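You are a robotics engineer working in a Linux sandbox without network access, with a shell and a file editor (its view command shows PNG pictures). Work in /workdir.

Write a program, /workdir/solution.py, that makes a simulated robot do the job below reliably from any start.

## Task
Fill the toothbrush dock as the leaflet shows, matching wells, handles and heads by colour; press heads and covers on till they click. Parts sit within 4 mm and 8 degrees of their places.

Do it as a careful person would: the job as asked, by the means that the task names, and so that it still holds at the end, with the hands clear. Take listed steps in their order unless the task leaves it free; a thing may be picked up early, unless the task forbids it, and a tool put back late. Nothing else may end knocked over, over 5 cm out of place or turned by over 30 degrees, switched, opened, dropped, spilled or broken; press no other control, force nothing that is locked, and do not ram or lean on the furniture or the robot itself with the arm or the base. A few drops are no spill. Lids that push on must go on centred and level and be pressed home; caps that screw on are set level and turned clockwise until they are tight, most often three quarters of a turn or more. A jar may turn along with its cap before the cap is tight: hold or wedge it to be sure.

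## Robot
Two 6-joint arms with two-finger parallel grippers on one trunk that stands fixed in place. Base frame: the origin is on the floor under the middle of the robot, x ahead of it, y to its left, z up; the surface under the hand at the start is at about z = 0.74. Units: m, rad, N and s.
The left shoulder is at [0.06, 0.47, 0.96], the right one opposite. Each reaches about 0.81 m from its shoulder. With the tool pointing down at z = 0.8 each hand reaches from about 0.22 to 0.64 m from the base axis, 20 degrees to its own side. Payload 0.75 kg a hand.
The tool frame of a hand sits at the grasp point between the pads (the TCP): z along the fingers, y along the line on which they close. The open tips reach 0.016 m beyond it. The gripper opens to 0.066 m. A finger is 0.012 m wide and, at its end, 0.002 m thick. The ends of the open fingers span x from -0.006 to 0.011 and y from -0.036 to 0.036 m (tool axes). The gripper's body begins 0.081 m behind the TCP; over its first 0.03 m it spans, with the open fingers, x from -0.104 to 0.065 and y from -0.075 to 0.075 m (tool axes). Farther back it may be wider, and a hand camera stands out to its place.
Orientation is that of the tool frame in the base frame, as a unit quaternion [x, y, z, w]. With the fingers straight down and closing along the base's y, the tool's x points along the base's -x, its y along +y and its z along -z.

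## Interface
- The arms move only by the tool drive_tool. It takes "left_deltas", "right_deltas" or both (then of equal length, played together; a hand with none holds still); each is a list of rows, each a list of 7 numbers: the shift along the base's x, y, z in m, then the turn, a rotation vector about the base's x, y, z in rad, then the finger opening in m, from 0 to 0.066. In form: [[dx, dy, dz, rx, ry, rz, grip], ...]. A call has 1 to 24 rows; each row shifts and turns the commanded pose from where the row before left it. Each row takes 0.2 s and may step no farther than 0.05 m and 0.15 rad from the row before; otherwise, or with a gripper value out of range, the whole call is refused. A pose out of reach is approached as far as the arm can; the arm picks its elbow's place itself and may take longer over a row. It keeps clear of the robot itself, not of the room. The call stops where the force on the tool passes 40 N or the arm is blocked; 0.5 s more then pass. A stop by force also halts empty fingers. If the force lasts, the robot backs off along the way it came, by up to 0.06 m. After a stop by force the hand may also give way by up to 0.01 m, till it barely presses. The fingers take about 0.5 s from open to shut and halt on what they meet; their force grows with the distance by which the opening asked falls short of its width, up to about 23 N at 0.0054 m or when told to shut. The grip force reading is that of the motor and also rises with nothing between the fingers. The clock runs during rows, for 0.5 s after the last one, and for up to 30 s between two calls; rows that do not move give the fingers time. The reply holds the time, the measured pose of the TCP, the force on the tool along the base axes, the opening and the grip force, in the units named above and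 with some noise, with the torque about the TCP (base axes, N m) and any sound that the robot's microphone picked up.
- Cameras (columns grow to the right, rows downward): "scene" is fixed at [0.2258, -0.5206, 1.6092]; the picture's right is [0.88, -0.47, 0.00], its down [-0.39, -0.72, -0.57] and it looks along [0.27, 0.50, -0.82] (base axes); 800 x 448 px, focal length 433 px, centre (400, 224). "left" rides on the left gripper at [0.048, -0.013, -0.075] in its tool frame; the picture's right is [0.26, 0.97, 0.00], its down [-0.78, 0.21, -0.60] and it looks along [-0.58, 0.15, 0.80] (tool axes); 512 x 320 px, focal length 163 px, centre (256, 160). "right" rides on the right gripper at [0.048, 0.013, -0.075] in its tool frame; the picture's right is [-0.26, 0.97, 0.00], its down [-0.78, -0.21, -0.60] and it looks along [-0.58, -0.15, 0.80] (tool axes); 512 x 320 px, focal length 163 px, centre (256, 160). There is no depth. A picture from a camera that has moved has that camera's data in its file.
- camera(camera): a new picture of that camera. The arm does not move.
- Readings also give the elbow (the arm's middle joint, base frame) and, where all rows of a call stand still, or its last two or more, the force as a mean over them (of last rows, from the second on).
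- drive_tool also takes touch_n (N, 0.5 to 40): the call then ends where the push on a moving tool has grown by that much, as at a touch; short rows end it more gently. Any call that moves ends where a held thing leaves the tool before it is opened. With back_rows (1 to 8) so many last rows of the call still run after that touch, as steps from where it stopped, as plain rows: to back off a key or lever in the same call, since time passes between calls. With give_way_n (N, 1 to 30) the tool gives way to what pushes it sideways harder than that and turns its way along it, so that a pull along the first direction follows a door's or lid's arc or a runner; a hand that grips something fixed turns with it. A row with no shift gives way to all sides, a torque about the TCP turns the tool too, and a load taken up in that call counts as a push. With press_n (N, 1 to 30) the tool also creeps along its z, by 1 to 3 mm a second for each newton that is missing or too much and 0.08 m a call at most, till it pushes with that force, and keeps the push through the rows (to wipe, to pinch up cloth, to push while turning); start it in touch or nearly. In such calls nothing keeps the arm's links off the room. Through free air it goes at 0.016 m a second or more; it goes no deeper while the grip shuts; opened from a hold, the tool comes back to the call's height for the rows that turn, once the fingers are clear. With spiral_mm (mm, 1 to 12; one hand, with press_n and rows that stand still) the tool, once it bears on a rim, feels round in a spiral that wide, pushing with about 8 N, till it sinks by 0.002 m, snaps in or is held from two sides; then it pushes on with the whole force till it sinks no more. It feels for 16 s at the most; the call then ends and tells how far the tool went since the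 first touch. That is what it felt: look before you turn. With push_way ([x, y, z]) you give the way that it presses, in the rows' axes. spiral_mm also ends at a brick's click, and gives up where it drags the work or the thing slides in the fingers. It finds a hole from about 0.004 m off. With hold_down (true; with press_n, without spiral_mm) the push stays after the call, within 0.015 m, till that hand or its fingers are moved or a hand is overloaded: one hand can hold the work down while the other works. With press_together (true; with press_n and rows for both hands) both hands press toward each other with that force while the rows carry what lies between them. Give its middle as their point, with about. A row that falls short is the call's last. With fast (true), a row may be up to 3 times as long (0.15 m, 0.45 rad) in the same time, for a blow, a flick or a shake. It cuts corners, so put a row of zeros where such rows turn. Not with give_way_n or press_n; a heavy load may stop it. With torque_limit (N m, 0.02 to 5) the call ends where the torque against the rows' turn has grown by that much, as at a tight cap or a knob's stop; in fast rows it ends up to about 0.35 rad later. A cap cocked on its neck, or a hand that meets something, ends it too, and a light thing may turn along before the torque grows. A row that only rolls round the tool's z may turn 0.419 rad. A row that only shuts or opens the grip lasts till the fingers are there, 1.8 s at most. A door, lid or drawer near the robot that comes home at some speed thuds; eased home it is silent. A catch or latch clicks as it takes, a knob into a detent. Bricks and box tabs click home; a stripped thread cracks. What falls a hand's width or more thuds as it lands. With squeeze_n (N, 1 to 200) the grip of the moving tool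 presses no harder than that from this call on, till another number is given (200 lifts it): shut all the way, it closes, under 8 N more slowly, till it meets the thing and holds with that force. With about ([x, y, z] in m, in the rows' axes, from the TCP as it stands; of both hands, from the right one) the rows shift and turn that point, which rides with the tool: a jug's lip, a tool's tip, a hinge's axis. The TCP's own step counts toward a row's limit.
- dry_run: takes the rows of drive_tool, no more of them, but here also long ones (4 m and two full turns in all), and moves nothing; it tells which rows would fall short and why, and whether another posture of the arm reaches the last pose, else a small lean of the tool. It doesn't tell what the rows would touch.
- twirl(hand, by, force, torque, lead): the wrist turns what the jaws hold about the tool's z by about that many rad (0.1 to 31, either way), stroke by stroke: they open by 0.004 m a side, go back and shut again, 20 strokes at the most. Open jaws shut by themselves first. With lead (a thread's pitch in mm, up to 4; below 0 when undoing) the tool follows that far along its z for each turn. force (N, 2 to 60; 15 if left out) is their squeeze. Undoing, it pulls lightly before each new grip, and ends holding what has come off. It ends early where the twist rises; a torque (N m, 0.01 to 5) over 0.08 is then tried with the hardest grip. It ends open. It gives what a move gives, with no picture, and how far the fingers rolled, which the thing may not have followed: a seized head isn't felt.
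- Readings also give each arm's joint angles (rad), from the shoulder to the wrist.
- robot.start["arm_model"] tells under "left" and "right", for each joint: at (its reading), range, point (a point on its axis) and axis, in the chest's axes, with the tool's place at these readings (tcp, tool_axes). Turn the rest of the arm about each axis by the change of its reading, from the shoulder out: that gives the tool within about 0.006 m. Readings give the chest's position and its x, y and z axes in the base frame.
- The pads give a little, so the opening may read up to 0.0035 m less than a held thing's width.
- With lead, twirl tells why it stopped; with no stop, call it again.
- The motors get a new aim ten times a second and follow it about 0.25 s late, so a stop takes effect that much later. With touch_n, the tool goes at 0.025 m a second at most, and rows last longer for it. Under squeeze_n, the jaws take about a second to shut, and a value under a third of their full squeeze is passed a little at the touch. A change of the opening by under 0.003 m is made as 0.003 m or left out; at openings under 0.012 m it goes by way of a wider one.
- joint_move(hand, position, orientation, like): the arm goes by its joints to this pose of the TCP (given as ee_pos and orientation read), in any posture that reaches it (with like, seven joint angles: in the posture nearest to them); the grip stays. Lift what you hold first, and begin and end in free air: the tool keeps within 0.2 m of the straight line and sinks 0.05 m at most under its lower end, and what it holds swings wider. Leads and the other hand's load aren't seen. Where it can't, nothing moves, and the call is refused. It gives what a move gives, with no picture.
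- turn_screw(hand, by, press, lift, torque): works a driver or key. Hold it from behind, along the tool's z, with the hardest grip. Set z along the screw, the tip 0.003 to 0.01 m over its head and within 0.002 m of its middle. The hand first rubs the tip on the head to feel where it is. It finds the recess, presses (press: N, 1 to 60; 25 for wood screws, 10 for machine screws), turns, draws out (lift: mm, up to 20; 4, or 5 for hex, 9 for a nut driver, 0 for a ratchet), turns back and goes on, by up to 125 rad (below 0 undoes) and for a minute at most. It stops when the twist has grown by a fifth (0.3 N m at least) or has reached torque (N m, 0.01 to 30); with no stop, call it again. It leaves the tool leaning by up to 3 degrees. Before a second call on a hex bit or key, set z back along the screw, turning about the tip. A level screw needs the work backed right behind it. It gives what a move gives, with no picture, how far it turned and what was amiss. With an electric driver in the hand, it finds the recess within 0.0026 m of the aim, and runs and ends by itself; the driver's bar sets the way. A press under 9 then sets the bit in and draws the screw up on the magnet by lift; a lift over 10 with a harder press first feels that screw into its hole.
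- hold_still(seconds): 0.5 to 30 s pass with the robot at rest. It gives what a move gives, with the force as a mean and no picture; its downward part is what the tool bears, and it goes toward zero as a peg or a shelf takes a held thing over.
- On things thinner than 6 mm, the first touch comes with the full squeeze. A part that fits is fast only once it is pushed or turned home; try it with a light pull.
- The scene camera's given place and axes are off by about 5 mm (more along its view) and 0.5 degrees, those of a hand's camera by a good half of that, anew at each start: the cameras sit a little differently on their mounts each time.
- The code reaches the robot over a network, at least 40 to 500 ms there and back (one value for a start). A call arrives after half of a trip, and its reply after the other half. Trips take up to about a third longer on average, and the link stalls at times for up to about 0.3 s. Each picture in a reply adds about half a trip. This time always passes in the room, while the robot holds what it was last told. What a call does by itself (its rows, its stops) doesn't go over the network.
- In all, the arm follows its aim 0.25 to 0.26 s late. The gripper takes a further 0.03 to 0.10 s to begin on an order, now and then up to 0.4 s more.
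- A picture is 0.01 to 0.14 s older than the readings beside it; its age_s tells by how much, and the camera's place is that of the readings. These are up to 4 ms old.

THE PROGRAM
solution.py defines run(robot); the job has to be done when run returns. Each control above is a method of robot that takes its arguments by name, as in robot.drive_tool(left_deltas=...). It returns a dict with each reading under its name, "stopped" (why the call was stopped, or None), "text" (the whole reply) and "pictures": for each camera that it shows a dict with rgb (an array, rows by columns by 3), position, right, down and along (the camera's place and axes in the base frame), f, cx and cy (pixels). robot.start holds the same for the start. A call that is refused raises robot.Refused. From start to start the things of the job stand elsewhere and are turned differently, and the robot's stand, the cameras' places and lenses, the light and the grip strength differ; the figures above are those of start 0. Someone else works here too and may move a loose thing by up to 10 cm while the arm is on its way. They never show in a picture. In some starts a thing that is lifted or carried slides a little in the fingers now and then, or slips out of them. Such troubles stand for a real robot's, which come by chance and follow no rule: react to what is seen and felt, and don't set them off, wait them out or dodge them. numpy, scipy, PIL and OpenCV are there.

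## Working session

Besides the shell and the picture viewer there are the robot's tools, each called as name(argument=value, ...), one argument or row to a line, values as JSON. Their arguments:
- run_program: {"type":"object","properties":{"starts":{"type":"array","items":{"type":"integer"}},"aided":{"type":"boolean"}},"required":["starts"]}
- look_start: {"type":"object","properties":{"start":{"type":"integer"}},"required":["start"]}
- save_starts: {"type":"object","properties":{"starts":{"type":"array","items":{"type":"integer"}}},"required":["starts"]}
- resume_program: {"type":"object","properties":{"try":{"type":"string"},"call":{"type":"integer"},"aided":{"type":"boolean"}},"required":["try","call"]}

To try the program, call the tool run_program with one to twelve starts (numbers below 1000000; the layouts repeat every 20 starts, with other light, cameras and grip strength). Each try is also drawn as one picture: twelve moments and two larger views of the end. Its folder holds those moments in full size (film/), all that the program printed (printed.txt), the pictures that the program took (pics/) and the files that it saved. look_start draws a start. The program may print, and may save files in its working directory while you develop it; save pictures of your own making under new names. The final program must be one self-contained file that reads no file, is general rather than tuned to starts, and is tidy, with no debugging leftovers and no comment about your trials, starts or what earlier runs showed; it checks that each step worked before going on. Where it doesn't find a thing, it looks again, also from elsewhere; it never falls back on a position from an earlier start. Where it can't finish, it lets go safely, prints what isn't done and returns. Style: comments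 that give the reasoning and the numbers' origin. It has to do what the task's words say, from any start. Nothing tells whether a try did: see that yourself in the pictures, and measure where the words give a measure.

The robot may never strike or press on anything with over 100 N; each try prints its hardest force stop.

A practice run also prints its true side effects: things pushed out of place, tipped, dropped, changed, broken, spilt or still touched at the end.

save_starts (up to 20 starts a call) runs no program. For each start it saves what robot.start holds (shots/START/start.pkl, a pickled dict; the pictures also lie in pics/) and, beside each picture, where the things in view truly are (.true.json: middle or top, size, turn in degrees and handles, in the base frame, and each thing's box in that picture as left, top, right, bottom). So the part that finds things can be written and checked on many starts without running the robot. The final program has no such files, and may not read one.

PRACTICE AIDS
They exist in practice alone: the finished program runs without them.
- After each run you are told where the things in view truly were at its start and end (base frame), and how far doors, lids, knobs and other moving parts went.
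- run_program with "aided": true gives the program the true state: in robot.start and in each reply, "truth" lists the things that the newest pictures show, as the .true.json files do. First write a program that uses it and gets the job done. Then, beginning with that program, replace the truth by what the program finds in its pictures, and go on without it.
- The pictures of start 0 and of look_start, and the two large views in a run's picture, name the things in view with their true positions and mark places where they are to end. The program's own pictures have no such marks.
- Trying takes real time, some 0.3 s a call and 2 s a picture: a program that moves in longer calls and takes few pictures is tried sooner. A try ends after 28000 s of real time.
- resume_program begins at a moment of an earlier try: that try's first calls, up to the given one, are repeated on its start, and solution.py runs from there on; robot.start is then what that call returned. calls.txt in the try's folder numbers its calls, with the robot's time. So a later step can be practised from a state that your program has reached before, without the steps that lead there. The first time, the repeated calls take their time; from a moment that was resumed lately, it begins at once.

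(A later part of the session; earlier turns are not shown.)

```bash
cd /workdir && cat src/d_*.py src/e_*.py
```

```text
# ---------------------------------------------------------------- finding the things

# The part of the table that the hands can reach, as a grid of cells: rows along x, columns along y.
CELL = 3 * MM
CORNER = np.array([0.24, -0.66])
GRID = (184, 440)
CELLS = CORNER + CELL * np.moveaxis(np.indices(GRID), 0, -1)
DOCK_DOUBT = [0.03, 0.03, 0, 0, 0, 0.2]


def rectify(view, image, height):
    """The picture laid out on the grid at a height; black where the camera does not look."""
    plane = np.array([[0, CELL, CORNER[0]], [CELL, 0, CORNER[1]], [0, 0, height]])
    plane[:, 2] -= view.position
    mapping = np.array([[view.focal, 0, view.centre[0]], [0, view.focal, view.centre[1]], [0, 0, 1]]) @ view.axes.T @ plane
    flat = cv2.warpPerspective(image, mapping, GRID[::-1], flags=cv2.INTER_LINEAR | cv2.WARP_INVERSE_MAP)
    flat[np.add.outer(mapping[2, 1] * np.arange(GRID[0]), mapping[2, 0] * np.arange(GRID[1])) < 0.02 - mapping[2, 2]] = 0
    return flat


def sample(grid, points):
    """Values of a grid at points (x, y)."""
    return ndimage.map_coordinates(grid, np.moveaxis((points - CORNER) / CELL, -1, 0), order=1)


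def shifted_grid(grid, shift):
    """Each cell gets the value that lies `shift` (x, y) from it."""
    move = np.array([[1, 0, -shift[1] / CELL], [0, 1, -shift[0] / CELL]])
    return cv2.warpAffine(grid, move, GRID[::-1])


def peak(grid):
    cell = np.unravel_index(grid.argmax(), GRID)
    return grid[cell], CELLS[cell]


def find_rings(view):
    """The row of coloured rings in one view: its strength, and for each ring seen its colour and middle. The view may
    be some degrees off, so each ring may lie 9 mm from its place in the row."""
    shades = tones(rectify(view, view.image, TABLE + BOXES["dock"][2]))
    radius = CELL * np.hypot(*(np.indices((23, 23)) - 11))
    band, hole, beyond = (np.abs(radius - middle * MM) < half * MM for middle, half in ((20, 3), (0, 11), (30, 3)))
    kernel = band / band.sum() - hole / hole.sum() - beyond / beyond.sum()
    rings = np.array([cv2.filter2D(LOOKS[colour](*shades), -1, kernel) for colour in COLOURS])
    loose = cv2.dilate(np.maximum(rings.max(0), 0), np.ones((5, 5)))
    rows = []
    for heading in np.arange(0, 180, 4) * DEG:
        slots = np.outer(WELLS[:4] - WELLS[:4].mean(), [np.cos(heading), np.sin(heading)])
        strength, middle = peak(sum(shifted_grid(loose, slot) for slot in slots))
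        rows.append((strength, middle + slots))
    strength, slots = max(rows, key=lambda row: row[0])
    found = {}
    for slot in slots:
        near = np.linalg.norm(CELLS - slot, axis=2) < 12 * MM
        (value, middle), colour = max(((peak(ring * near), colour) for ring, colour in zip(rings, COLOURS)),
                                      key=lambda option: option[0][0])
        if value > 0.35:
            found[colour] = middle
    return strength, found


def find_dock(model, views):
    """Finds the dock by its rings, and by their middles takes the coarse errors out of the arms and cameras."""
    for view in views:
        model.aim(view)
    rows = sorted(((*find_rings(view), view) for view in views), key=lambda row: -row[0])
    whole = [rings for _, rings, _ in rows if len(rings) == 4]
    if not whole:
        return None
    # The leaflet shows rings too, but only the dock's lie at the same place in all views.
    middles = np.array([np.mean(list(rings.values()), 0) for rings in whole])
    best = (np.linalg.norm(middles[:, None] - middles, axis=2) < 0.06).sum(1).argmax()
    colours, spots = list(whole[best]), list(whole[best].values())
    rows = [(view, rings) for _, rings, view in rows
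            if len(rings) >= 2 and all(np.linalg.norm(rings[c] - whole[best][c]) < 0.08 for c in rings)]
    way, height = unit(spots[3] - spots[0]), TABLE + BOXES["dock"][2]
    dock = Thing("dock", tuple(colours), [*(middles[best] - way * WELLS[:4].mean()), TABLE],
                 about(2, np.arctan2(way[1], way[0])))
    model.add(dock, DOCK_DOUBT)
    measured = []
    for view, rings in rows:
        pixels = view.project(np.array([[*middle, height] for middle in rings.values()]))[0]
        local = [[WELLS[colours.index(colour)], 0, BOXES["dock"][2]] for colour in rings]
        measured.append((view, Edges(owner=np.full(pixels.size, len(model.things) - 1), local=np.repeat(local, 2, 0),
                                     normals=np.tile(np.eye(2), (len(pixels), 1)), distance=pixels.ravel(),
                                     group=np.arange(pixels.size))))
    start, change = model.snapshot(), np.zeros(len(model.cov))
    for reach in (80, 40, 20, 10, 8, 8):
        for _, edges in measured:
            edges.reach = np.full(len(edges.owner), reach)
        change, cov = model.solve(measured, start, change)
    model.cov = cov
    # The dock's grey body runs on for 100 mm beyond the rings at the pump's end, and for 35 mm at the other.
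    centre = dock.position + dock.axes[:, 0] * WELLS[:4].mean()
    beyond = np.array([[along, across, 0] for along in (135, 150, 165) for across in (-28, 28)]) * MM @ dock.axes.T
    longer = 0
    for view in views:
        model.aim(view)
        grey = LOOKS["grey"](*tones(rectify(view, view.image, height)))
        longer += sample(grey, (centre + beyond)[:, :2]).sum() - sample(grey, (centre - beyond)[:, :2]).sum()
    if longer < 0:
        model.remove(dock)
        dock = Thing("dock", dock.colour[::-1], 2 * centre - dock.position, dock.axes @ about(2, np.pi))
        model.add(dock, DOCK_DOUBT)
    model.update(views, (10, 6, 3, 2))
    return dock


# Heights at which the table is sliced, up to the top of a covered brush in the dock.
SLICE = 6 * MM
LEVELS = TABLE + SLICE * np.arange(0.5, 30)
SPACE = np.float32([np.dstack([CELLS, np.full(GRID, height)]) for height in LEVELS])
# What each part shows along its axis: (look, heights in mm).
MARKS = {"handle": [("own", (8, 24, 40, 56, 72, 88, 104))], "head": [("own", (3, 9, 15, 21, 27, 33))],
         "cover": [("clear", (14, 23, 32, 41, 50, 59, 69, 79)), ("bright", (4,))],
         "pump": [("red", (25, 33, 110, 120)), ("white", (60, 80))]}
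LYING_DOUBT = np.r_[[5 * MM] * 3, [0.08] * 3]
STANDING_DOUBT = np.r_[5 * MM, 5 * MM, 0.7 * MM, 0.01, 0.01, 0]


def ground(model, point):
    """The height of what a part stands on at this place."""
    for thing in model.things:
        if thing.kind in BOXES and (np.abs((point - thing.position) @ thing.axes)[:2] < thing.solid.half[:2]).all():
            return TABLE + BOXES[thing.kind][2] - WELL_DEPTH * (thing.kind == "dock")
    return TABLE


def cell_of(points):
    return np.roll((points - SPACE[0, 0, 0]) / [CELL, CELL, SLICE], 1, -1)


def silhouettes(model, view, things):
    mask = np.zeros(view.rgb.shape[:2], np.uint8)
    for thing in things:
        position, axes, _ = model.pose(thing, view.joints)
        pixels, seen = view.project(position + thing.solid.corners @ axes.T, border=-2000)
        if seen.any():
            cv2.fillConvexPoly(mask, cv2.convexHull(pixels[seen].round().astype(np.int32)), 1)
    return mask


class Search:
    """Finds things in a set of views. A point in space belongs to a thing if all the views that show it see the thing's
    look there. Pixels of the robot and of things already known have no vote; near pixels count for more."""

    def __init__(self, model, views):
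        self.model, self.views, self.rng = model, views, np.random.default_rng(0)
        self.shades = [tones(view.image) for view in views]
        self.weights = []
        for view, shades in zip(views, self.shades):
            model.aim(view)
            pixels = np.moveaxis(np.indices(view.rgb.shape[:2])[::-1], 0, -1)
            rays = unit(np.dstack([(pixels - view.centre) / view.focal, np.ones(view.rgb.shape[:2])]) @ view.axes.T)
            pixel_size = (view.position[2] - TABLE) / np.maximum(-rays[..., 2], 0.2) / view.focal
            robot = cv2.dilate(LOOKS["black"](*shades), np.ones((3, 3)))
            self.weights.append(((1 - robot) * np.minimum(2 * MM / pixel_size, 1) ** 2).astype(np.float32))

    def match(self, look, view, shades):
        match = LOOKS[look](*shades)
        if look == "clear":
            boards = silhouettes(self.model, view, [thing for thing in self.model.things if thing.kind == "board"])
            on_wood = cv2.erode(boards, np.ones((3, 3))) > 0
            match = np.where(on_wood, step(0.33 - np.abs(shades[1] - shades[0]), 0.04), match)
        return match

    def votes(self, look, levels=LEVELS):
        """The share of views that see this look, for each cell at each level."""
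        total = np.zeros((len(levels), *GRID, 2), np.float32)
        for view, shades, weight in zip(self.views, self.shades, self.weights):
            self.model.aim(view)
            known = silhouettes(self.model, view, [thing for thing in self.model.things if thing.kind != "board"])
            weight = weight * (cv2.dilate(known, np.ones((3, 3))) == 0)
            both = np.dstack([weight * self.match(look, view, shades), weight]).astype(np.float32)
            for layer, height in zip(total, levels):
                layer += rectify(view, both, height)
        return total[..., 0] / (total[..., 1] + 0.5)

    def confirm(self, options, doubt):
        """Fits each guess to the outlines, and keeps the one with most support if that is enough."""
        model, best = self.model, None
        errors, cov, before = model.errors, model.cov.copy(), model.snapshot()
        points = options[0].position + options[0].solid.corners @ options[0].axes.T
        worth = [weight[tuple(pixels[seen].astype(int).T[::-1])].sum()
                 for view, weight in zip(self.views, self.weights) for pixels, seen in [view.project(points)]]
        views = [self.views[index] for index in np.argsort(worth)[-8:]]
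        for thing in options:
            model.add(thing, doubt)
            fits, due = model.update(views, (6, 3, 2), only=[thing])[thing]
            dbg('   ', thing, thing.position * 1e3, thing.axes[:, 2], fits, due)  #dev
            if fits > max(0.3 * due, 15) and (best is None or fits > best[0]):
                best = fits, thing, model.snapshot(), model.cov.copy()
            model.remove(thing)
            model.restore(before, np.zeros(len(cov)))
            model.cov = cov.copy()
        if best:
            model.add(best[1], doubt)
            model.cov = best[3]
            model.restore(best[2], np.zeros(len(model.cov)))

    def follow_dock(self, dock, load):
        """Finds the known dock at a new place by the colours round its wells, and moves what it holds along."""
        radius = CELL * np.hypot(*(np.indices((23, 23)) - 11))
        band, beyond = (np.abs(radius - middle * MM) < 3 * MM for middle in (20, 30))
        things, self.model.things = self.model.things, []
        votes = [self.votes(colour, [TABLE + BOXES["dock"][2]])[0] for colour in dock.colour]
        self.model.things = things
        rings = [cv2.filter2D(grid, -1, band / band.sum() - beyond / beyond.sum()) for grid in votes]
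        (strength, middle), axes = max(
            ((peak(sum(shifted_grid(ring, well * axes[:2, 0]) for ring, well in zip(rings, WELLS))), axes)
             for axes in about(2, np.arange(0, 360, 2) * DEG)), key=lambda guess: guess[0][0])
        dbg('dock again', strength, middle)  #dev
        if strength < 0.8:
            raise Trouble("the dock is not in sight")
        origin, turned = dock.position, axes @ dock.axes.T
        for thing in [dock, *load]:
            thing.position, thing.axes = [*middle, TABLE] + turned @ (thing.position - origin), turned @ thing.axes
            self.model.loosen(thing, [5 * MM, 5 * MM, 0, 0, 0, 0.03])

    def find_boards(self):
        wood = self.votes("wood", [TABLE + BOXES["board"][2]])[0]
        offsets, guesses = CELL * np.moveaxis(np.indices((91, 91)) - 45, 0, -1), []
        for heading in np.arange(0, 180, 4) * DEG:
            beyond = (np.abs(offsets @ about(2, heading)[:2, :2]) - np.array(BOXES["board"][:2]) / 2).max(2)
            inside, border = beyond < 0, np.abs(beyond - 10 * MM) < 6 * MM
            guesses.append((cv2.filter2D(wood, -1, inside / inside.sum() - border / border.sum()), heading))
        for _ in range(2 - sum(thing.kind == "board" for thing in self.model.things)):
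            free = np.ones(GRID)
            for thing in self.model.things:
                free *= thing.kind != "board" or np.linalg.norm(CELLS - thing.position[:2], axis=2) > 0.15
            (score, middle), heading = max(((peak(grid * free), heading) for grid, heading in guesses),
                                           key=lambda guess: guess[0][0])
            dbg('board', score)  #dev
            if score < 0.3 or not self.confirm([Thing("board", None, [*middle, TABLE], about(2, heading))],
                                               [8 * MM, 8 * MM, 0, 0, 0, 0.06]):
                return

    def guess(self, shape, marks):
        """Lays a part's marks through the strongest votes in all directions, then improves the best ones at random.
        Gives the strength, foot and direction of the best."""
        def score(feet, ways):
            values = [ndimage.map_coordinates(grid, cell_of(feet[:, None] + heights[:, None] * ways[:, None]).T, order=1)
                      for grid, heights in marks]
            lowest = np.minimum(feet[:, 2], feet[:, 2] + shape.length * ways[:, 2])
            sunk = np.maximum(TABLE + shape.radius * np.hypot(*ways[:, :2].T) - lowest - 4 * MM, 0)
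            return np.sqrt(np.concatenate(values)).mean(0) ** 2 + 0.05 * (ways[:, 2] > 0.99) - 20 * sunk

        grid, heights = marks[0]
        seeds = np.nonzero(grid == ndimage.maximum_filter(grid, (3, 5, 5)))
        seeds = SPACE[seeds][np.argsort(-grid[seeds])[:16]]
        ways = unit(np.vstack([UP, self.rng.normal(size=(400, 3)) * [1, 1, 0.4]]))
        feet = (seeds[:, None, None] - heights[:, None, None] * ways).reshape(-1, 3)
        ways = np.tile(ways, (len(seeds) * len(heights), 1))
        for spread in np.array([4, 3, 2, 2, 1, 0]) * MM:
            best = np.argsort(-score(feet, ways))[:10].repeat(60)
            tops = feet[best] + shape.length * ways[best] + self.rng.normal(size=(600, 3)) * spread
            feet = feet[best] + self.rng.normal(size=(600, 3)) * spread
            ways = unit(tops - feet)
        return score(feet[:1], ways[:1])[0], feet[0], ways[0]

    def find_part(self, kind, colour):
        shape = Thing(kind, colour, np.zeros(3), EYE)
        blur = 0.4 * shape.radius / np.array([SLICE, CELL, CELL])
        marks = [(ndimage.gaussian_filter(self.votes(colour if look == "own" else look), blur, mode="constant"),
                  np.array(heights) * MM) for look, heights in MARKS[kind]]
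        grid, heights = marks[0]
        for _ in range(3):
            strength, foot, way = self.guess(shape, marks)
            dbg(shape, 'strength %.2f' % strength, foot * 1e3, way)  #dev
            if strength < 0.2:
                break
            # The votes may mistake one end for the other; the outlines decide. What is nearly upright stands.
            ends = [(foot, way), (foot + (heights[0] + heights[-1]) * way, -way)]
            if abs(way[2]) > 0.93:
                middle = foot + heights.mean() * way
                ends = [(np.r_[middle[:2], ground(self.model, middle)], UP)]
            found = self.confirm([Thing(kind, colour, foot, frame_along(way)) for foot, way in ends],
                                 LYING_DOUBT if len(ends) > 1 else STANDING_DOUBT)
            if found:
                return found
            along = np.clip((SPACE - foot) @ way, 0, shape.length)
            grid *= np.linalg.norm(SPACE - foot - along[..., None] * way, axis=3) > shape.radius
        return None
# ---------------------------------------------------------------- moving the arms

# Each joint sags by SAG times the torque of a kilogram at the elbow, at the wrist and in the hand (rad per kg m), and
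# friction stops it short of its command by PLAY and a share of that sag. Fitted to commands and readings; what is left
# is random, about 0.003 rad a joint or 1 mm at the tool.
SAG = np.array([[0, 0, 0], [15, 8, 28], [0, 24, 12], [0, 0, 77], [0, 0, 36], [0, 0, 0]]) * 1e-3
PLAY = np.array([5.2, 2.8, 6.3, 3.7, 3.7, 5.3]) * 1e-3
PLAY_SHARE = np.array([0, 0.51, 0.23, 0.1, 0.1, 0])
# The joints' stiffness (N m per rad), from the force readings while pressing on the table.
STIFFNESS = np.array([85, 240, 215, 50, 100, 50])
# drive_tool's limits, less a tenth.
ROWS, ROW_SHIFT, ROW_TURN = 24, 0.045, 0.135
# The wrist pitches through its straight posture between these angles: five rows, none of which ends or halves there.
WRIST_BAND = np.array([-0.25, 0.2])


def sag(hand, q):
    _, axes, points, ways = chain(hand, q)
    masses = np.array([points[2], points[3], points[3] + 0.1 * axes[:, 2]])
    return np.einsum("jmk,jk,jm->j", np.cross(masses - points[:, None], -UP), ways, SAG)


def play(hand, q):
    return PLAY + PLAY_SHARE * np.abs(sag(hand, q))


def legs(start, end):
    """The postures between which the joints move evenly. In the straight wrist two axes coincide, and rows, which
    steer the tool, no longer steer the joints; so the wrist pitches through that posture while all else waits."""
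    if start[4] * np.sign(end[4]) > 0.15:
        return [start, end]
    band = np.tile(start + (end - start) * np.clip(start[4] / (start[4] - end[4] + 1e-9), 0, 1), (2, 1))
    band[:, 4] = np.clip(np.sign(end[4]) * WRIST_BAND, *sorted([start[4], end[4]]))
    return [start, *band, end]


class Rig:
    """The two arms. Poses are given as the joint readings wanted; drive_tool's rows add to the last command, so the
    command is tracked here, as joint angles too."""

    def __init__(self, robot):
        self.robot = robot
        self.joints, self.widths, self.command, self.grey = {}, {}, {}, {}
        self.grip = dict.fromkeys(SIDE, OPEN)
        self.adrift = set(SIDE)
        self.clicks = 0
        self.trim = {hand: np.zeros(6) for hand in SIDE}
        self.offset = {hand: np.zeros(3) for hand in SIDE}
        self.note(robot.start)

    def note(self, reply):
        self.reply = reply
        self.clicks += any(sound in str(reply.get("heard")) for sound in ("snap", "click"))
        for hand in SIDE:
            axes = Rotation.from_quat(reply[hand + "_orientation"]).as_matrix()
            self.joints[hand] = refine_joints(hand, np.delete(reply[hand + "_joint angles"], 2),
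                                              reply[hand + "_ee_pos"] + self.offset[hand], axes, (0.001, 0.2 * MM, 0.0015))
            self.widths[hand] = reply[hand + "_width"]

    def look(self, *cameras):
        """New views. A hand's picture tells its pose more finely than the readings, whose offset is learnt here."""
        pictures = {camera: self.robot.camera(camera=camera)["pictures"][camera] for camera in cameras}
        for hand in set(cameras) & set(SIDE):
            (position, axes), (offset, mount) = given_pose(pictures[hand]), camera_mount(hand)
            axes = axes @ mount.T
            position = position - axes @ offset
            self.joints[hand] = refine_joints(hand, self.joints[hand], position, axes, (0.01, 0.05 * MM, 1e-4))
            self.offset[hand] += 0.3 * (position - self.reply[hand + "_ee_pos"] - self.offset[hand])
        views = [View(camera, pictures[camera], self.joints, self.widths, self.grey.get(camera)) for camera in cameras]
        self.grey.update({view.camera: view.grey for view in views})
        return views

    def rest(self, hand, q):
        """The command that holds the arm at q with no help from friction, so that it does not creep."""
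        return q - sag(hand, q) - self.trim[hand]

    def anchor(self, hand, q):
        """Goes to q by joint_move, which also sets the command anew."""
        command = self.rest(hand, q)
        position, axes = chain(hand, command)[:2]
        self.accept(hand, command, self.robot.joint_move(
            hand=hand, position=position.tolist(), orientation=Rotation.from_matrix(axes).as_quat().tolist(),
            like=np.insert(command, 2, 0).tolist()))
        self.adrift.discard(hand)

    def accept(self, hand, command, reply):
        """Notes a move's reply. A move that was cut short leaves the command about where the tool is."""
        self.note(reply)
        self.command[hand] = command
        if reply["stopped"] or "out of reach" in reply["text"]:
            self.command[hand] = self.joints[hand]
            self.adrift.add(hand)
            raise Trouble(f"the {hand} arm fell short: {reply['stopped'] or 'out of reach'}")

    def send(self, hand, commands):
        """Plays joint commands, one a row, with more rows between those that lie too far apart."""
        commands = [q for leg in zip([self.command[hand], *commands], commands) for q in self.rows_between(hand, *leg, 1)]
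        for first in range(0, len(commands), ROWS):
            batch = commands[first:first + ROWS]
            positions, axes = chain(hand, np.array([self.command[hand], *batch]))[:2]
            rows = np.c_[np.diff(positions, axis=0), turn_vector(axes[1:] @ np.swapaxes(axes[:-1], 1, 2)),
                         np.full(len(batch), self.grip[hand])]
            self.accept(hand, batch[-1], self.robot.drive_tool(**{hand + "_deltas": rows.tolist()}))

    def rows_between(self, hand, start, end, pace):
        """Joint angles on the straight way in joint space, at most `pace` times a full row apart."""
        positions, axes = chain(hand, np.linspace(start, end, 9))[:2]
        turns = turn_vector(axes[1:] @ np.swapaxes(axes[:-1], 1, 2))
        need = max(np.linalg.norm(np.diff(positions, axis=0), axis=1).max() / ROW_SHIFT,
                   np.linalg.norm(turns, axis=1).max() / ROW_TURN, np.abs(end - start).max() / 8 / 0.2)
        return list(np.linspace(start, end, int(8 * need / pace) + 2)[1:])

    def glide(self, hand, path, pace=0.7, learn=True):
        """Follows joint waypoints. Each joint's command leads by its play, and comes back to rest at the end."""
        commands, here = [], self.joints[hand]
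        for goal in path:
            lead = play(hand, goal) * np.clip((goal - here) / 0.0008, -1, 1)
            commands += [self.rest(hand, q) + lead for q in self.rows_between(hand, here, goal, pace)]
            here = goal
        # The last row is spread over four, or the arm would swing past its goal.
        last = commands.pop()
        commands += [last + share * ((commands[-1] if commands else self.command[hand]) - last) for share in (0.4, 0.12, 0, 0)]
        self.send(hand, commands + [self.rest(hand, here)])
        if learn:
            self.trim[hand] += 0.2 * np.clip(self.joints[hand] - here, -0.005, 0.005)

    def follow(self, hand, path):
        """Follows joint waypoints through free air; tells whether the arm got there."""
        try:
            self.glide(hand, [q for leg in zip([self.joints[hand], *path], path) for q in legs(*leg)[1:]])
        except Trouble:
            if self.reply["stopped"]:
                raise
        if np.abs(self.joints[hand] - path[-1]).max() > 0.1:
            self.adrift.add(hand)
        return hand not in self.adrift

    def push(self, hand, q, force):
        """Leans from the posture q on what the tool touches. The arm is several times stiffer one way than
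        another, so press_n or a command straight down would push sideways about as hard as down and drag the dock;
        here each joint is led on by just the torque that this force needs."""
        command = self.rest(hand, q) + force @ jacobian(hand, q)[:3] / STIFFNESS
        self.send(hand, self.rows_between(hand, self.command[hand], command, 0.12) + [command])

    def fingers(self, hand, width):
        self.grip[hand] = float(np.clip(width, 0, OPEN))
        self.send(hand, [self.command[hand]])
```

```bash
cd /workdir && cat src/f_*.py
```

```text
# ---------------------------------------------------------------- planning

# Cylinders (height, radius in mm) that enclose each part.
BULK = {"handle": ((121, 14), (139, 2)), "head": ((68, 7.5),), "cover": ((84, 13),), "pump": ((126, 17),)}
# The heads' board has a row of pegs for covers and a row of pins for heads (x, y, height and radius in mm).
PEGS = np.array([[x, y, 19, radius] for x in (-75, -25, 25, 75) for y, radius in ((32, 10), (-32, 2))]) * MM
# In passing the hand keeps this far from things, and farther from the other arm, which the robot guards itself.
MARGIN, ARM_MARGIN = 0.02, 0.05


def strain(q):
    """How awkward a posture is: 0 if easy, infinite near a joint's end, a stretched elbow or a straight wrist."""
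    room = np.concatenate([q - JOINT_LOW, JOINT_HIGH - q, q[..., 2:3] - STRAIGHT - 0.2, np.abs(q[..., 4:5]) - 0.1], -1)
    return np.where((room > 0.12).all(-1), (np.maximum(0.4 - room, 0) ** 2).sum(-1) * 12, np.inf)


class World:
    """What one arm has to keep clear of: the table, the things but those in `ignore`, what stands round the work, and
    the other arm at the postures in `others`."""

    def __init__(self, model, hand, others=(), ignore=(), extra=()):
        self.model, self.hand = model, hand
        things = [thing for thing in (*model.things, *extra) if not thing.hand and thing not in ignore]
        self.boxes = [thing for thing in things if thing.kind in BOXES]
        rods = [[*thing.position, *thing.axes[:, 2], height * MM, radius * MM]
                for thing in things for height, radius in BULK.get(thing.kind, ())]
        rods += [[*(thing.position + thing.axes[:, :2] @ peg[:2]), *UP, *peg[2:]] for thing in things for peg in thing.pegs]
        self.rods = np.reshape(rods, (-1, 8))
        # The leaflet and other things stand behind the work, which therefore tells how far the table is free.
        corners = np.concatenate([[[0.69, 0, 0], [0.61, 1, 0]]]
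                                 + [thing.position + thing.solid.corners @ thing.axes.T for thing in model.things if not thing.hand])
        self.far, self.far_aside = corners[:, 0].max(), corners[np.abs(corners[:, 1]) > 0.27, 0].max()
        load = next((thing for thing in model.things if thing.hand == OTHER[hand]), None)
        centres, radii = arm_balls(model, OTHER[hand], np.reshape(others, (-1, 6)), OPEN, load)
        large = radii > 3 * MM
        self.balls = centres[:, large].reshape(-1, 3), np.tile(radii[large], len(centres))

    def distance(self, points):
        """From each of n points to the things; negative inside."""
        nearest = np.full(len(points), np.inf)
        for box in self.boxes:
            beyond = np.abs((points - box.position) @ box.axes - box.solid.centre) - box.solid.half
            nearest = np.minimum(nearest, np.linalg.norm(np.maximum(beyond, 0), axis=1) + np.minimum(beyond.max(1), 0))
        feet, ways, (lengths, radii) = self.rods[:, :3], self.rods[:, 3:6], self.rods[:, 6:].T
        along = points @ ways.T - (feet * ways).sum(1)
        out = np.sqrt(np.abs(spatial.distance.cdist(points, feet, "sqeuclidean") - along ** 2)) - radii
        along = np.maximum(-along, along - lengths)
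        rods = np.where((along > 0) & (out > 0), np.hypot(along, out), np.maximum(along, out))
        return np.minimum(nearest, rods.min(1, initial=np.inf))

    def room(self, points):
        """From each point to the table, the robot's own deck (to x = 0.22, 0.1 m high, as dry_run tells), the leaflet
        (0.27 m high and leaning back), and a layer of 0.12 m beside the leaflet where other things may lie."""
        x, y, height = np.moveaxis(points - TABLE * UP, -1, 0)
        deck = np.maximum(x - 0.22, height - 0.1)
        leaflet = np.maximum.reduce([self.far + 0.3 * height - x, height - 0.27, np.abs(y) - 0.33])
        beside = np.maximum.reduce([self.far_aside + 0.02 - x, height - 0.12, 0.29 - np.abs(y)])
        return np.minimum.reduce([height, deck, leaflet, beside])

    def apart(self, centres, radii):
        """From the balls of each posture to the other arm, less what its margin exceeds the usual one by."""
        centres, radii = centres[:, radii > 3 * MM], radii[radii > 3 * MM]
        gaps = spatial.distance.cdist(centres.reshape(-1, 3), self.balls[0]) - self.balls[1]
        return (gaps.min(1, initial=np.inf).reshape(centres.shape[:2]) - radii).min(1) - ARM_MARGIN + MARGIN

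    def clearance(self, q, width, load=None):
        """The least gap at each of n postures; minus infinity for those out of reach."""
        gaps, width = np.full(len(q), -np.inf), np.broadcast_to(width, len(q))
        valid = np.nonzero(~np.isnan(q).any(1))[0]
        for batch in np.array_split(valid, len(valid) // 100 + 1):
            centres, radii = arm_balls(self.model, self.hand, q[batch], width[batch], load)
            gap = np.minimum(self.distance(centres.reshape(-1, 3)).reshape(centres.shape[:2]), self.room(centres)) - radii
            gaps[batch] = np.minimum(gap.min(1), self.apart(centres, radii))
        return gaps

    def route(self, start, goal, width, load, rng):
        """Joint waypoints that keep the margin, except near the two ends, where it has to grow from what it is there;
        None if there are none. They are chosen among postures above and behind the ends and some random high ones."""
        ends = np.array([start, goal])
        spots, axes = chain(self.hand, ends)[:2]
        gaps = self.clearance(ends, width, load)

        def roomy(q):
            need = (gaps - 1.5 * MM + 0.15 * spatial.distance.cdist(chain(self.hand, q)[0], spots)).min(1)
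            return self.clearance(q, width, load) >= np.minimum(need, MARGIN)

        def free(one, other):
            return all(roomy(np.linspace(a, b, int(np.abs(b - a) @ [50, 50, 40, 20, 20, 8]) + 2)).all()
                       for a, b in itertools.pairwise(legs(one, other)))

        if free(start, goal):
            return [goal]
        nodes = []
        for q, spot, tool in zip(ends, spots, axes):
            shifts = [length * way for length in (0.04, 0.08, 0.14) for way in (UP, -tool[:, 2], UP - tool[:, 2])]
            nodes += [*solve_joints(self.hand, spot + shifts, np.tile(tool, (9, 1, 1)), q),
                      *(q + np.outer((0.15, 0.3, 0.5), [0, -1, 0.3, 0, 0, 0]))]
            nodes += [np.r_[waist, -0.4, 1.6, q[3:]] for waist in np.linspace(start[0], goal[0], 3)]
        nodes += list(start + rng.random((30, 1)) * (goal - start) + [0, -0.4, 0, 0, 0, 0] + 0.3 * rng.normal(size=(30, 6)))
        nodes = np.array(nodes)[np.isfinite(strain(np.array(nodes)))]
        nodes = np.concatenate([ends, nodes[roomy(nodes)]])
        lengths = spatial.distance.cdist(nodes, nodes, "chebyshev") + 0.1
        checked = set()
        for _ in range(400):
            onward = csgraph.dijkstra(lengths, indices=1, return_predecessors=True)[1]
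            if onward[0] < 0:
                break
            path = [0]
            while path[-1] != 1:
                path.append(onward[path[-1]])
            for one, other in zip(path, path[1:]):
                if (one, other) not in checked and not free(nodes[one], nodes[other]):
                    lengths[one, other] = lengths[other, one] = np.inf
                    break
                checked.add((one, other))
            else:
                return list(nodes[path[1:]])
        return None


# Where along its axis a part may be held (mm, the best first), and where in the tool frame its axis may lie.
GRIP_HEIGHTS = {"handle": (85, 97, 70), "head": (15, 19), "cover": (58, 68, 46, 75, 34), "pump": (78, 88, 62, 115)}
GRIP_POINTS = np.array([[2.5, 0, 3], [3.5, 0, 8.5], [4, 0, 11.5]]) * MM
# The fingers come in with this gap on each side and leave with that one, over this way; a part is lifted this high.
TAKING_GAP, LEAVING_GAP, STAND_OFF, LIFT = 5 * MM, 2.5 * MM, 0.06, 0.045


class Hold:
    """Ways to hold a part: its foot and its axis in the tool frame, and how much each is disliked. The part's lower
    end points to the tool's +x side, where the camera sees it, or along the fingers."""

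    def __init__(self, feet, ways, cost=0):
        self.feet, self.ways, self.cost = np.atleast_2d(feet), np.atleast_2d(ways), cost

    @classmethod
    def all_for(cls, kind):
        rows = [(point - height * MM * way, way, 0.1 * rank ** 2 + 0.15 * depth ** 3 + 0.5 * (slant * DEG - 0.7) ** 2)
                for rank, height in enumerate(GRIP_HEIGHTS[kind]) for depth, point in enumerate(GRIP_POINTS)
                for slant in range(20, 125, 10) for way in [-about(1, slant * DEG)[:, 2]]]
        return cls(*(np.array(column) for column in zip(*rows)))

    @classmethod
    def of(cls, part):
        return cls(part.position, part.axes[:, 2])

    def one(self, index):
        return Hold(self.feet[index], self.ways[index])

    def heights(self):
        """Where on the part the pads are."""
        return ((GRIP_POINTS[1] - self.feet) * self.ways).sum(1)

    def widths(self, part):
        return 2 * np.interp(self.heights() - 4 * MM, part.solid.z, part.solid.r.clip(0.6 * part.radius))

    def tool_poses(self, foot, way, spins):
        """The tool poses, for each hold and each spin about the part's axis, at which the part has this pose."""
        axes = frame_along(way) @ about(2, spins) @ np.swapaxes(frame_along(self.ways), 1, 2)[:, None]
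        return foot - (axes @ self.feet[:, None, :, None])[..., 0], axes

    def aligned(self, axes, foot, way):
        """The tool pose nearest to these axes at which the part has this pose."""
        axes = swing(axes @ self.ways[0], way) @ axes
        return foot - axes @ self.feet[0], axes


def stances(world, part, holds, foot, way, rise, gap, spins):
    """For each hold the best posture with the part at this pose, and its cost. The same motions serve to take a part
    and to set it down: along the fingers with them open by `gap`, and up by `rise` with them shut."""
    positions, axes = holds.tool_poses(foot, way, np.arange(spins) * 2 * np.pi / spins)
    shape, positions, axes = positions.shape[:2], positions.reshape(-1, 3), axes.reshape(-1, 3, 3)
    widths = np.repeat(holds.widths(part), spins) + 2 * gap
    q = world.model.joints_for(world.hand, positions, axes)
    awkward, tight = strain(q), np.full(len(q), np.inf)
    for back, up in ((0, 0), (0, 1), (1, 0), (0.25, 0), (0.55, 0), (0, 0.4)):
        live = np.isfinite(awkward) & (tight > -4 * MM)
        there = world.model.joints_for(world.hand, positions[live] - back * STAND_OFF * axes[live, :, 2] + up * rise * UP,
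                                       axes[live], q[live])
        awkward[live] = np.maximum(awkward[live], strain(there) + 10 * (np.abs(there - q[live]).max(1) > 0.9))
        tight[live] = np.minimum(tight[live], world.clearance(there, OPEN if back == 1 else widths[live]))
    cost = awkward + (np.maximum(8 * MM - tight, 0) / (4 * MM)) ** 2 + 0.1 * q[:, 3] ** 2 + 0.03 * q[:, 5] ** 2
    cost = np.where(np.isfinite(awkward) & (tight > -4 * MM), cost, np.inf).reshape(shape)
    # Held far from its middle, a part that is not upright would swing down between the pads.
    cost += ((np.abs(holds.heights() - part.length / 2) > 0.04) * 20 * (1 - way[2]))[:, None]
    best = np.arange(shape[0]), cost.argmin(1)
    return cost[best], q.reshape(*shape, 6)[best]


def viewpoint(world, now, points, blinds, beside):
    """A posture from which the hand's camera sees the points well: near, clear of the balls in `blinds`, at right
    angles to the direction `beside` that they are seen from already, and not far from the posture `now`."""
    # The part of the picture that the fingers leave free lies 7 to 18 degrees from the tool's z, toward its -x.
    heading, tilt, sideways, pitch, distance = (grid.ravel() for grid in np.meshgrid(
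        np.arange(0, 360, 15), (30, 45, 60, 75), (-30, -10, 10, 30), (-7, -18), (0.17, 0.22, 0.28, 0.36, 0.46)))
    axes, (offset, mount) = tool_axes(heading * DEG, tilt * DEG), camera_mount(world.hand)
    sight = (axes @ about(0, sideways * DEG) @ about(1, pitch * DEG))[..., 2]
    eyes = points.mean(0) - distance[:, None] * sight
    q = world.model.joints_for(world.hand, eyes - axes @ offset, axes)
    live = np.isfinite(strain(q))
    live[live] = world.clearance(q[live], OPEN) > MARGIN + 5 * MM
    if not live.any():
        return None
    q, axes, eyes, sight, distance = q[live], axes[live], eyes[live], sight[live], distance[live]
    rays, (centres, radii) = (points - eyes[:, None]) @ axes, hand_balls(world.hand, OPEN)
    # The picture spans 1.57 by 0.98 focal lengths to each side; a sixth of that is left as a border.
    hidden = (np.abs(rays @ mount[:, :2]) > [1.3, 0.82] * (rays @ mount[:, 2:])).any(2)
    hidden |= behind(offset, offset + rays, centres[0], radii + 4 * MM)
    lines = points[:, None] + np.linspace(0.022, 0.16, 24)[:, None] * unit(eyes[:, None] - points)[:, :, None]
    lines, shape = lines.reshape(-1, 3), lines.shape[:3]
    gaps = np.minimum(world.distance(lines), (spatial.distance.cdist(lines, blinds[0][0]) - blinds[1]).min(1))
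    hidden |= gaps.reshape(shape).min(2) < 4 * MM
    cost = (8 * distance + 5 * hidden.mean(1) + 2 * (unit(sight[:, :2]) @ unit(beside[:2])) ** 2 + sight[:, 2] ** 2
            + 0.5 * strain(q) + 0.3 * np.abs(q - now).max(1))
    return q[cost.argmin()]


# Heights of a part's foot over its seat (mm): the first is just clear of what it goes into or onto. The arm goes down
# from one to the next and checks that it got there, so that a part on a rim is never pushed more than 4 mm.
STAGES = {"handle": (29, 19, 2), "pump": (29, 19, 2), "head": (23, 14, 10), "cover": (82, 72, 13, 5)}
# Heights on a handle at which its head and its cover sit.
SEAT_HEIGHT = {"head": 120.7 * MM, "cover": 111.7 * MM}
# A plan that costs less than this has room everywhere and needs no awkward posture; a stop on the table costs extra.
EASY, STOP_COST = 2.5, 2
Plan = collections.namedtuple("Plan", "cost hand hold here there")


class Seat(collections.namedtuple("Seat", "kind colour carrier")):
    """The place of one part: a well of the dock, or the top of a handle."""

    def pose(self):
        """Foot and axis of the part when it is home."""
        position, axes = self.carrier.position, self.carrier.axes
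        if self.kind in SEAT_HEIGHT:
            return position + SEAT_HEIGHT[self.kind] * axes[:, 2], axes[:, 2]
        well = WELLS[self.carrier.colour.index(self.colour) if self.colour else 4]
        return position + axes @ [well, 0, BOXES["dock"][2] - WELL_DEPTH], UP

    def filling(self):
        foot, way = self.pose()
        return Thing(self.kind, self.colour, foot, frame_along(way))


class Planner:
    """Chooses the next move for one kind of part, as things stand. `whim` adds chance to the choice of hold, so that a
    move that has failed is not repeated just so."""

    def __init__(self, model, joints, kind, rng, whim):
        self.model, self.joints, self.shape = model, joints, Thing(kind, None, np.zeros(3), EYE)
        self.holds = Hold.all_for(kind)
        self.holds.cost = self.holds.cost + whim * rng.random(len(self.holds.cost))
        for part in model.things:
            if part.hand and part.kind == kind:
                self.holds = Hold(np.vstack([self.holds.feet, part.position]), np.vstack([self.holds.ways, part.axes[:, 2]]),
                                  np.r_[self.holds.cost, EASY])
        self.taking, self.seating = functools.cache(self.taking), functools.cache(self.seating)

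    def postures(self, foot, way, ignore, extra=(), rise=LIFT, gap=TAKING_GAP, spins=30):
        """For each hand the costs and postures of all holds with the part at this pose."""
        return {hand: stances(World(self.model, hand, (), ignore, extra), self.shape, self.holds, foot, way, rise, gap, spins)
                for hand in SIDE}

    def taking(self, part):
        if part.hand:
            count = len(self.holds.cost)
            return {part.hand: (np.r_[np.full(count - 1, np.inf), -EASY], [self.joints[part.hand]] * count)}
        return self.postures(part.position, part.axes[:, 2], [part])

    def seating(self, seat, filled=frozenset()):
        foot, way = seat.pose()
        # A part that is on its seat but not home is in nobody's way.
        there = [part for part in self.model.things if part.kind == seat.kind and np.linalg.norm(part.position - foot) < 0.02]
        return self.postures(foot, way, there, [other.filling() for other in filled], STAGES[seat.kind][0] * MM, LEAVING_GAP,
                             30 if filled else 90)

    def join(self, taking, setting):
        """The best hand and hold for both ends of a move."""
        plans = []
        for hand in taking:
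            costs = self.holds.cost + taking[hand][0] + setting[hand][0]
            index = costs.argmin()
            plans.append(Plan(costs[index], hand, self.holds.one(index), taking[hand][1][index], setting[hand][1][index]))
        return min(plans, key=lambda plan: plan.cost)

    def order(self, seats):
        """The seats in the order to fill them: the last is the one that is easiest to reach between all the others."""
        seats, order = list(seats), []
        while len(seats) > 1:
            last = min(seats, key=lambda seat: min((self.holds.cost + costs).min() for costs, _ in
                                                   self.seating(seat, frozenset(seats) - {seat}).values()))
            seats.remove(last)
            order.insert(0, last)
        return seats + order

    def stops(self, part, near):
        """Poses in which the part can stand or lie free on the table, the best places first."""
        spots = np.mgrid[0.33:0.57:9j, -0.42:0.42:29j, TABLE:TABLE:1j].reshape(3, -1).T
        room = World(self.model, "left", ignore=[part]).distance(spots + 0.01 * UP)
        liking = np.minimum(room, 0.1) - 0.15 * np.abs(spots[:, 1] - near[1]) - 0.15 * np.abs(spots[:, 0] - 0.42)
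        for _ in range(10):
            best = liking.argmax()
            if room[best] > 0.045:
                yield spots[best], UP
            if room[best] > part.length / 2 + 0.02:
                for way in about(2, np.arange(0, 360, 60) * DEG)[..., 0]:
                    yield spots[best] + part.radius * UP - part.length / 2 * way, way
            liking[np.linalg.norm(spots - spots[best], axis=1) < 0.07] = -np.inf

    def by_stop(self, part, seat):
        """The cost of a move to a free place on the table and one from there to the seat (if there is one yet), the
        plan of the first, and the pose at the stop. Standing is liked better than lying, for it does not roll."""
        here = self.model.pose(part, self.joints)[0]
        stops = list(self.stops(part, (here + 2 * seat.carrier.position) / 3 if seat else here))
        best = np.inf, None, None
        for count, stop in enumerate(sorted(stops[:30], key=lambda stop: -stop[1][2]) + stops[30:]):
            postures = self.postures(*stop, [part])
            plan = self.join(self.taking(part), postures)
            cost = plan.cost + 1 - stop[1][2] + (self.join(postures, self.seating(seat)).cost if seat else 0)
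            if cost < best[0]:
                best = cost, plan, stop
            if best[0] < EASY + 0.15 * count:
                break
        return best

    def next_move(self, seats, parts):
        """The part, its seat, the plan, and the stop on the table if the plan leads to one; None if there is no way."""
        best = np.inf, None
        for rank, seat in enumerate(self.order(seats)):
            plans = sorted(((self.join(self.taking(part), self.seating(seat)), part) for part in parts
                            if part.colour == seat.colour), key=lambda option: option[0].cost)
            options = [(plan.cost, (part, seat, plan, None)) for plan, part in plans]
            if plans and plans[0][0].cost > EASY + STOP_COST:
                part = min((part for _, part in plans), key=lambda part: min(costs.min() for costs, _ in self.taking(part).values()))
                cost, plan, stop = self.by_stop(part, seat)
                options.append((cost + STOP_COST, (part, seat, plan, stop)))
            for cost, move in options:
                if cost + 4 * rank < best[0]:
                    best = cost + 4 * rank, move
            if best[0] < 4 * (rank + 1) + EASY:
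                break
        return best[1]
```

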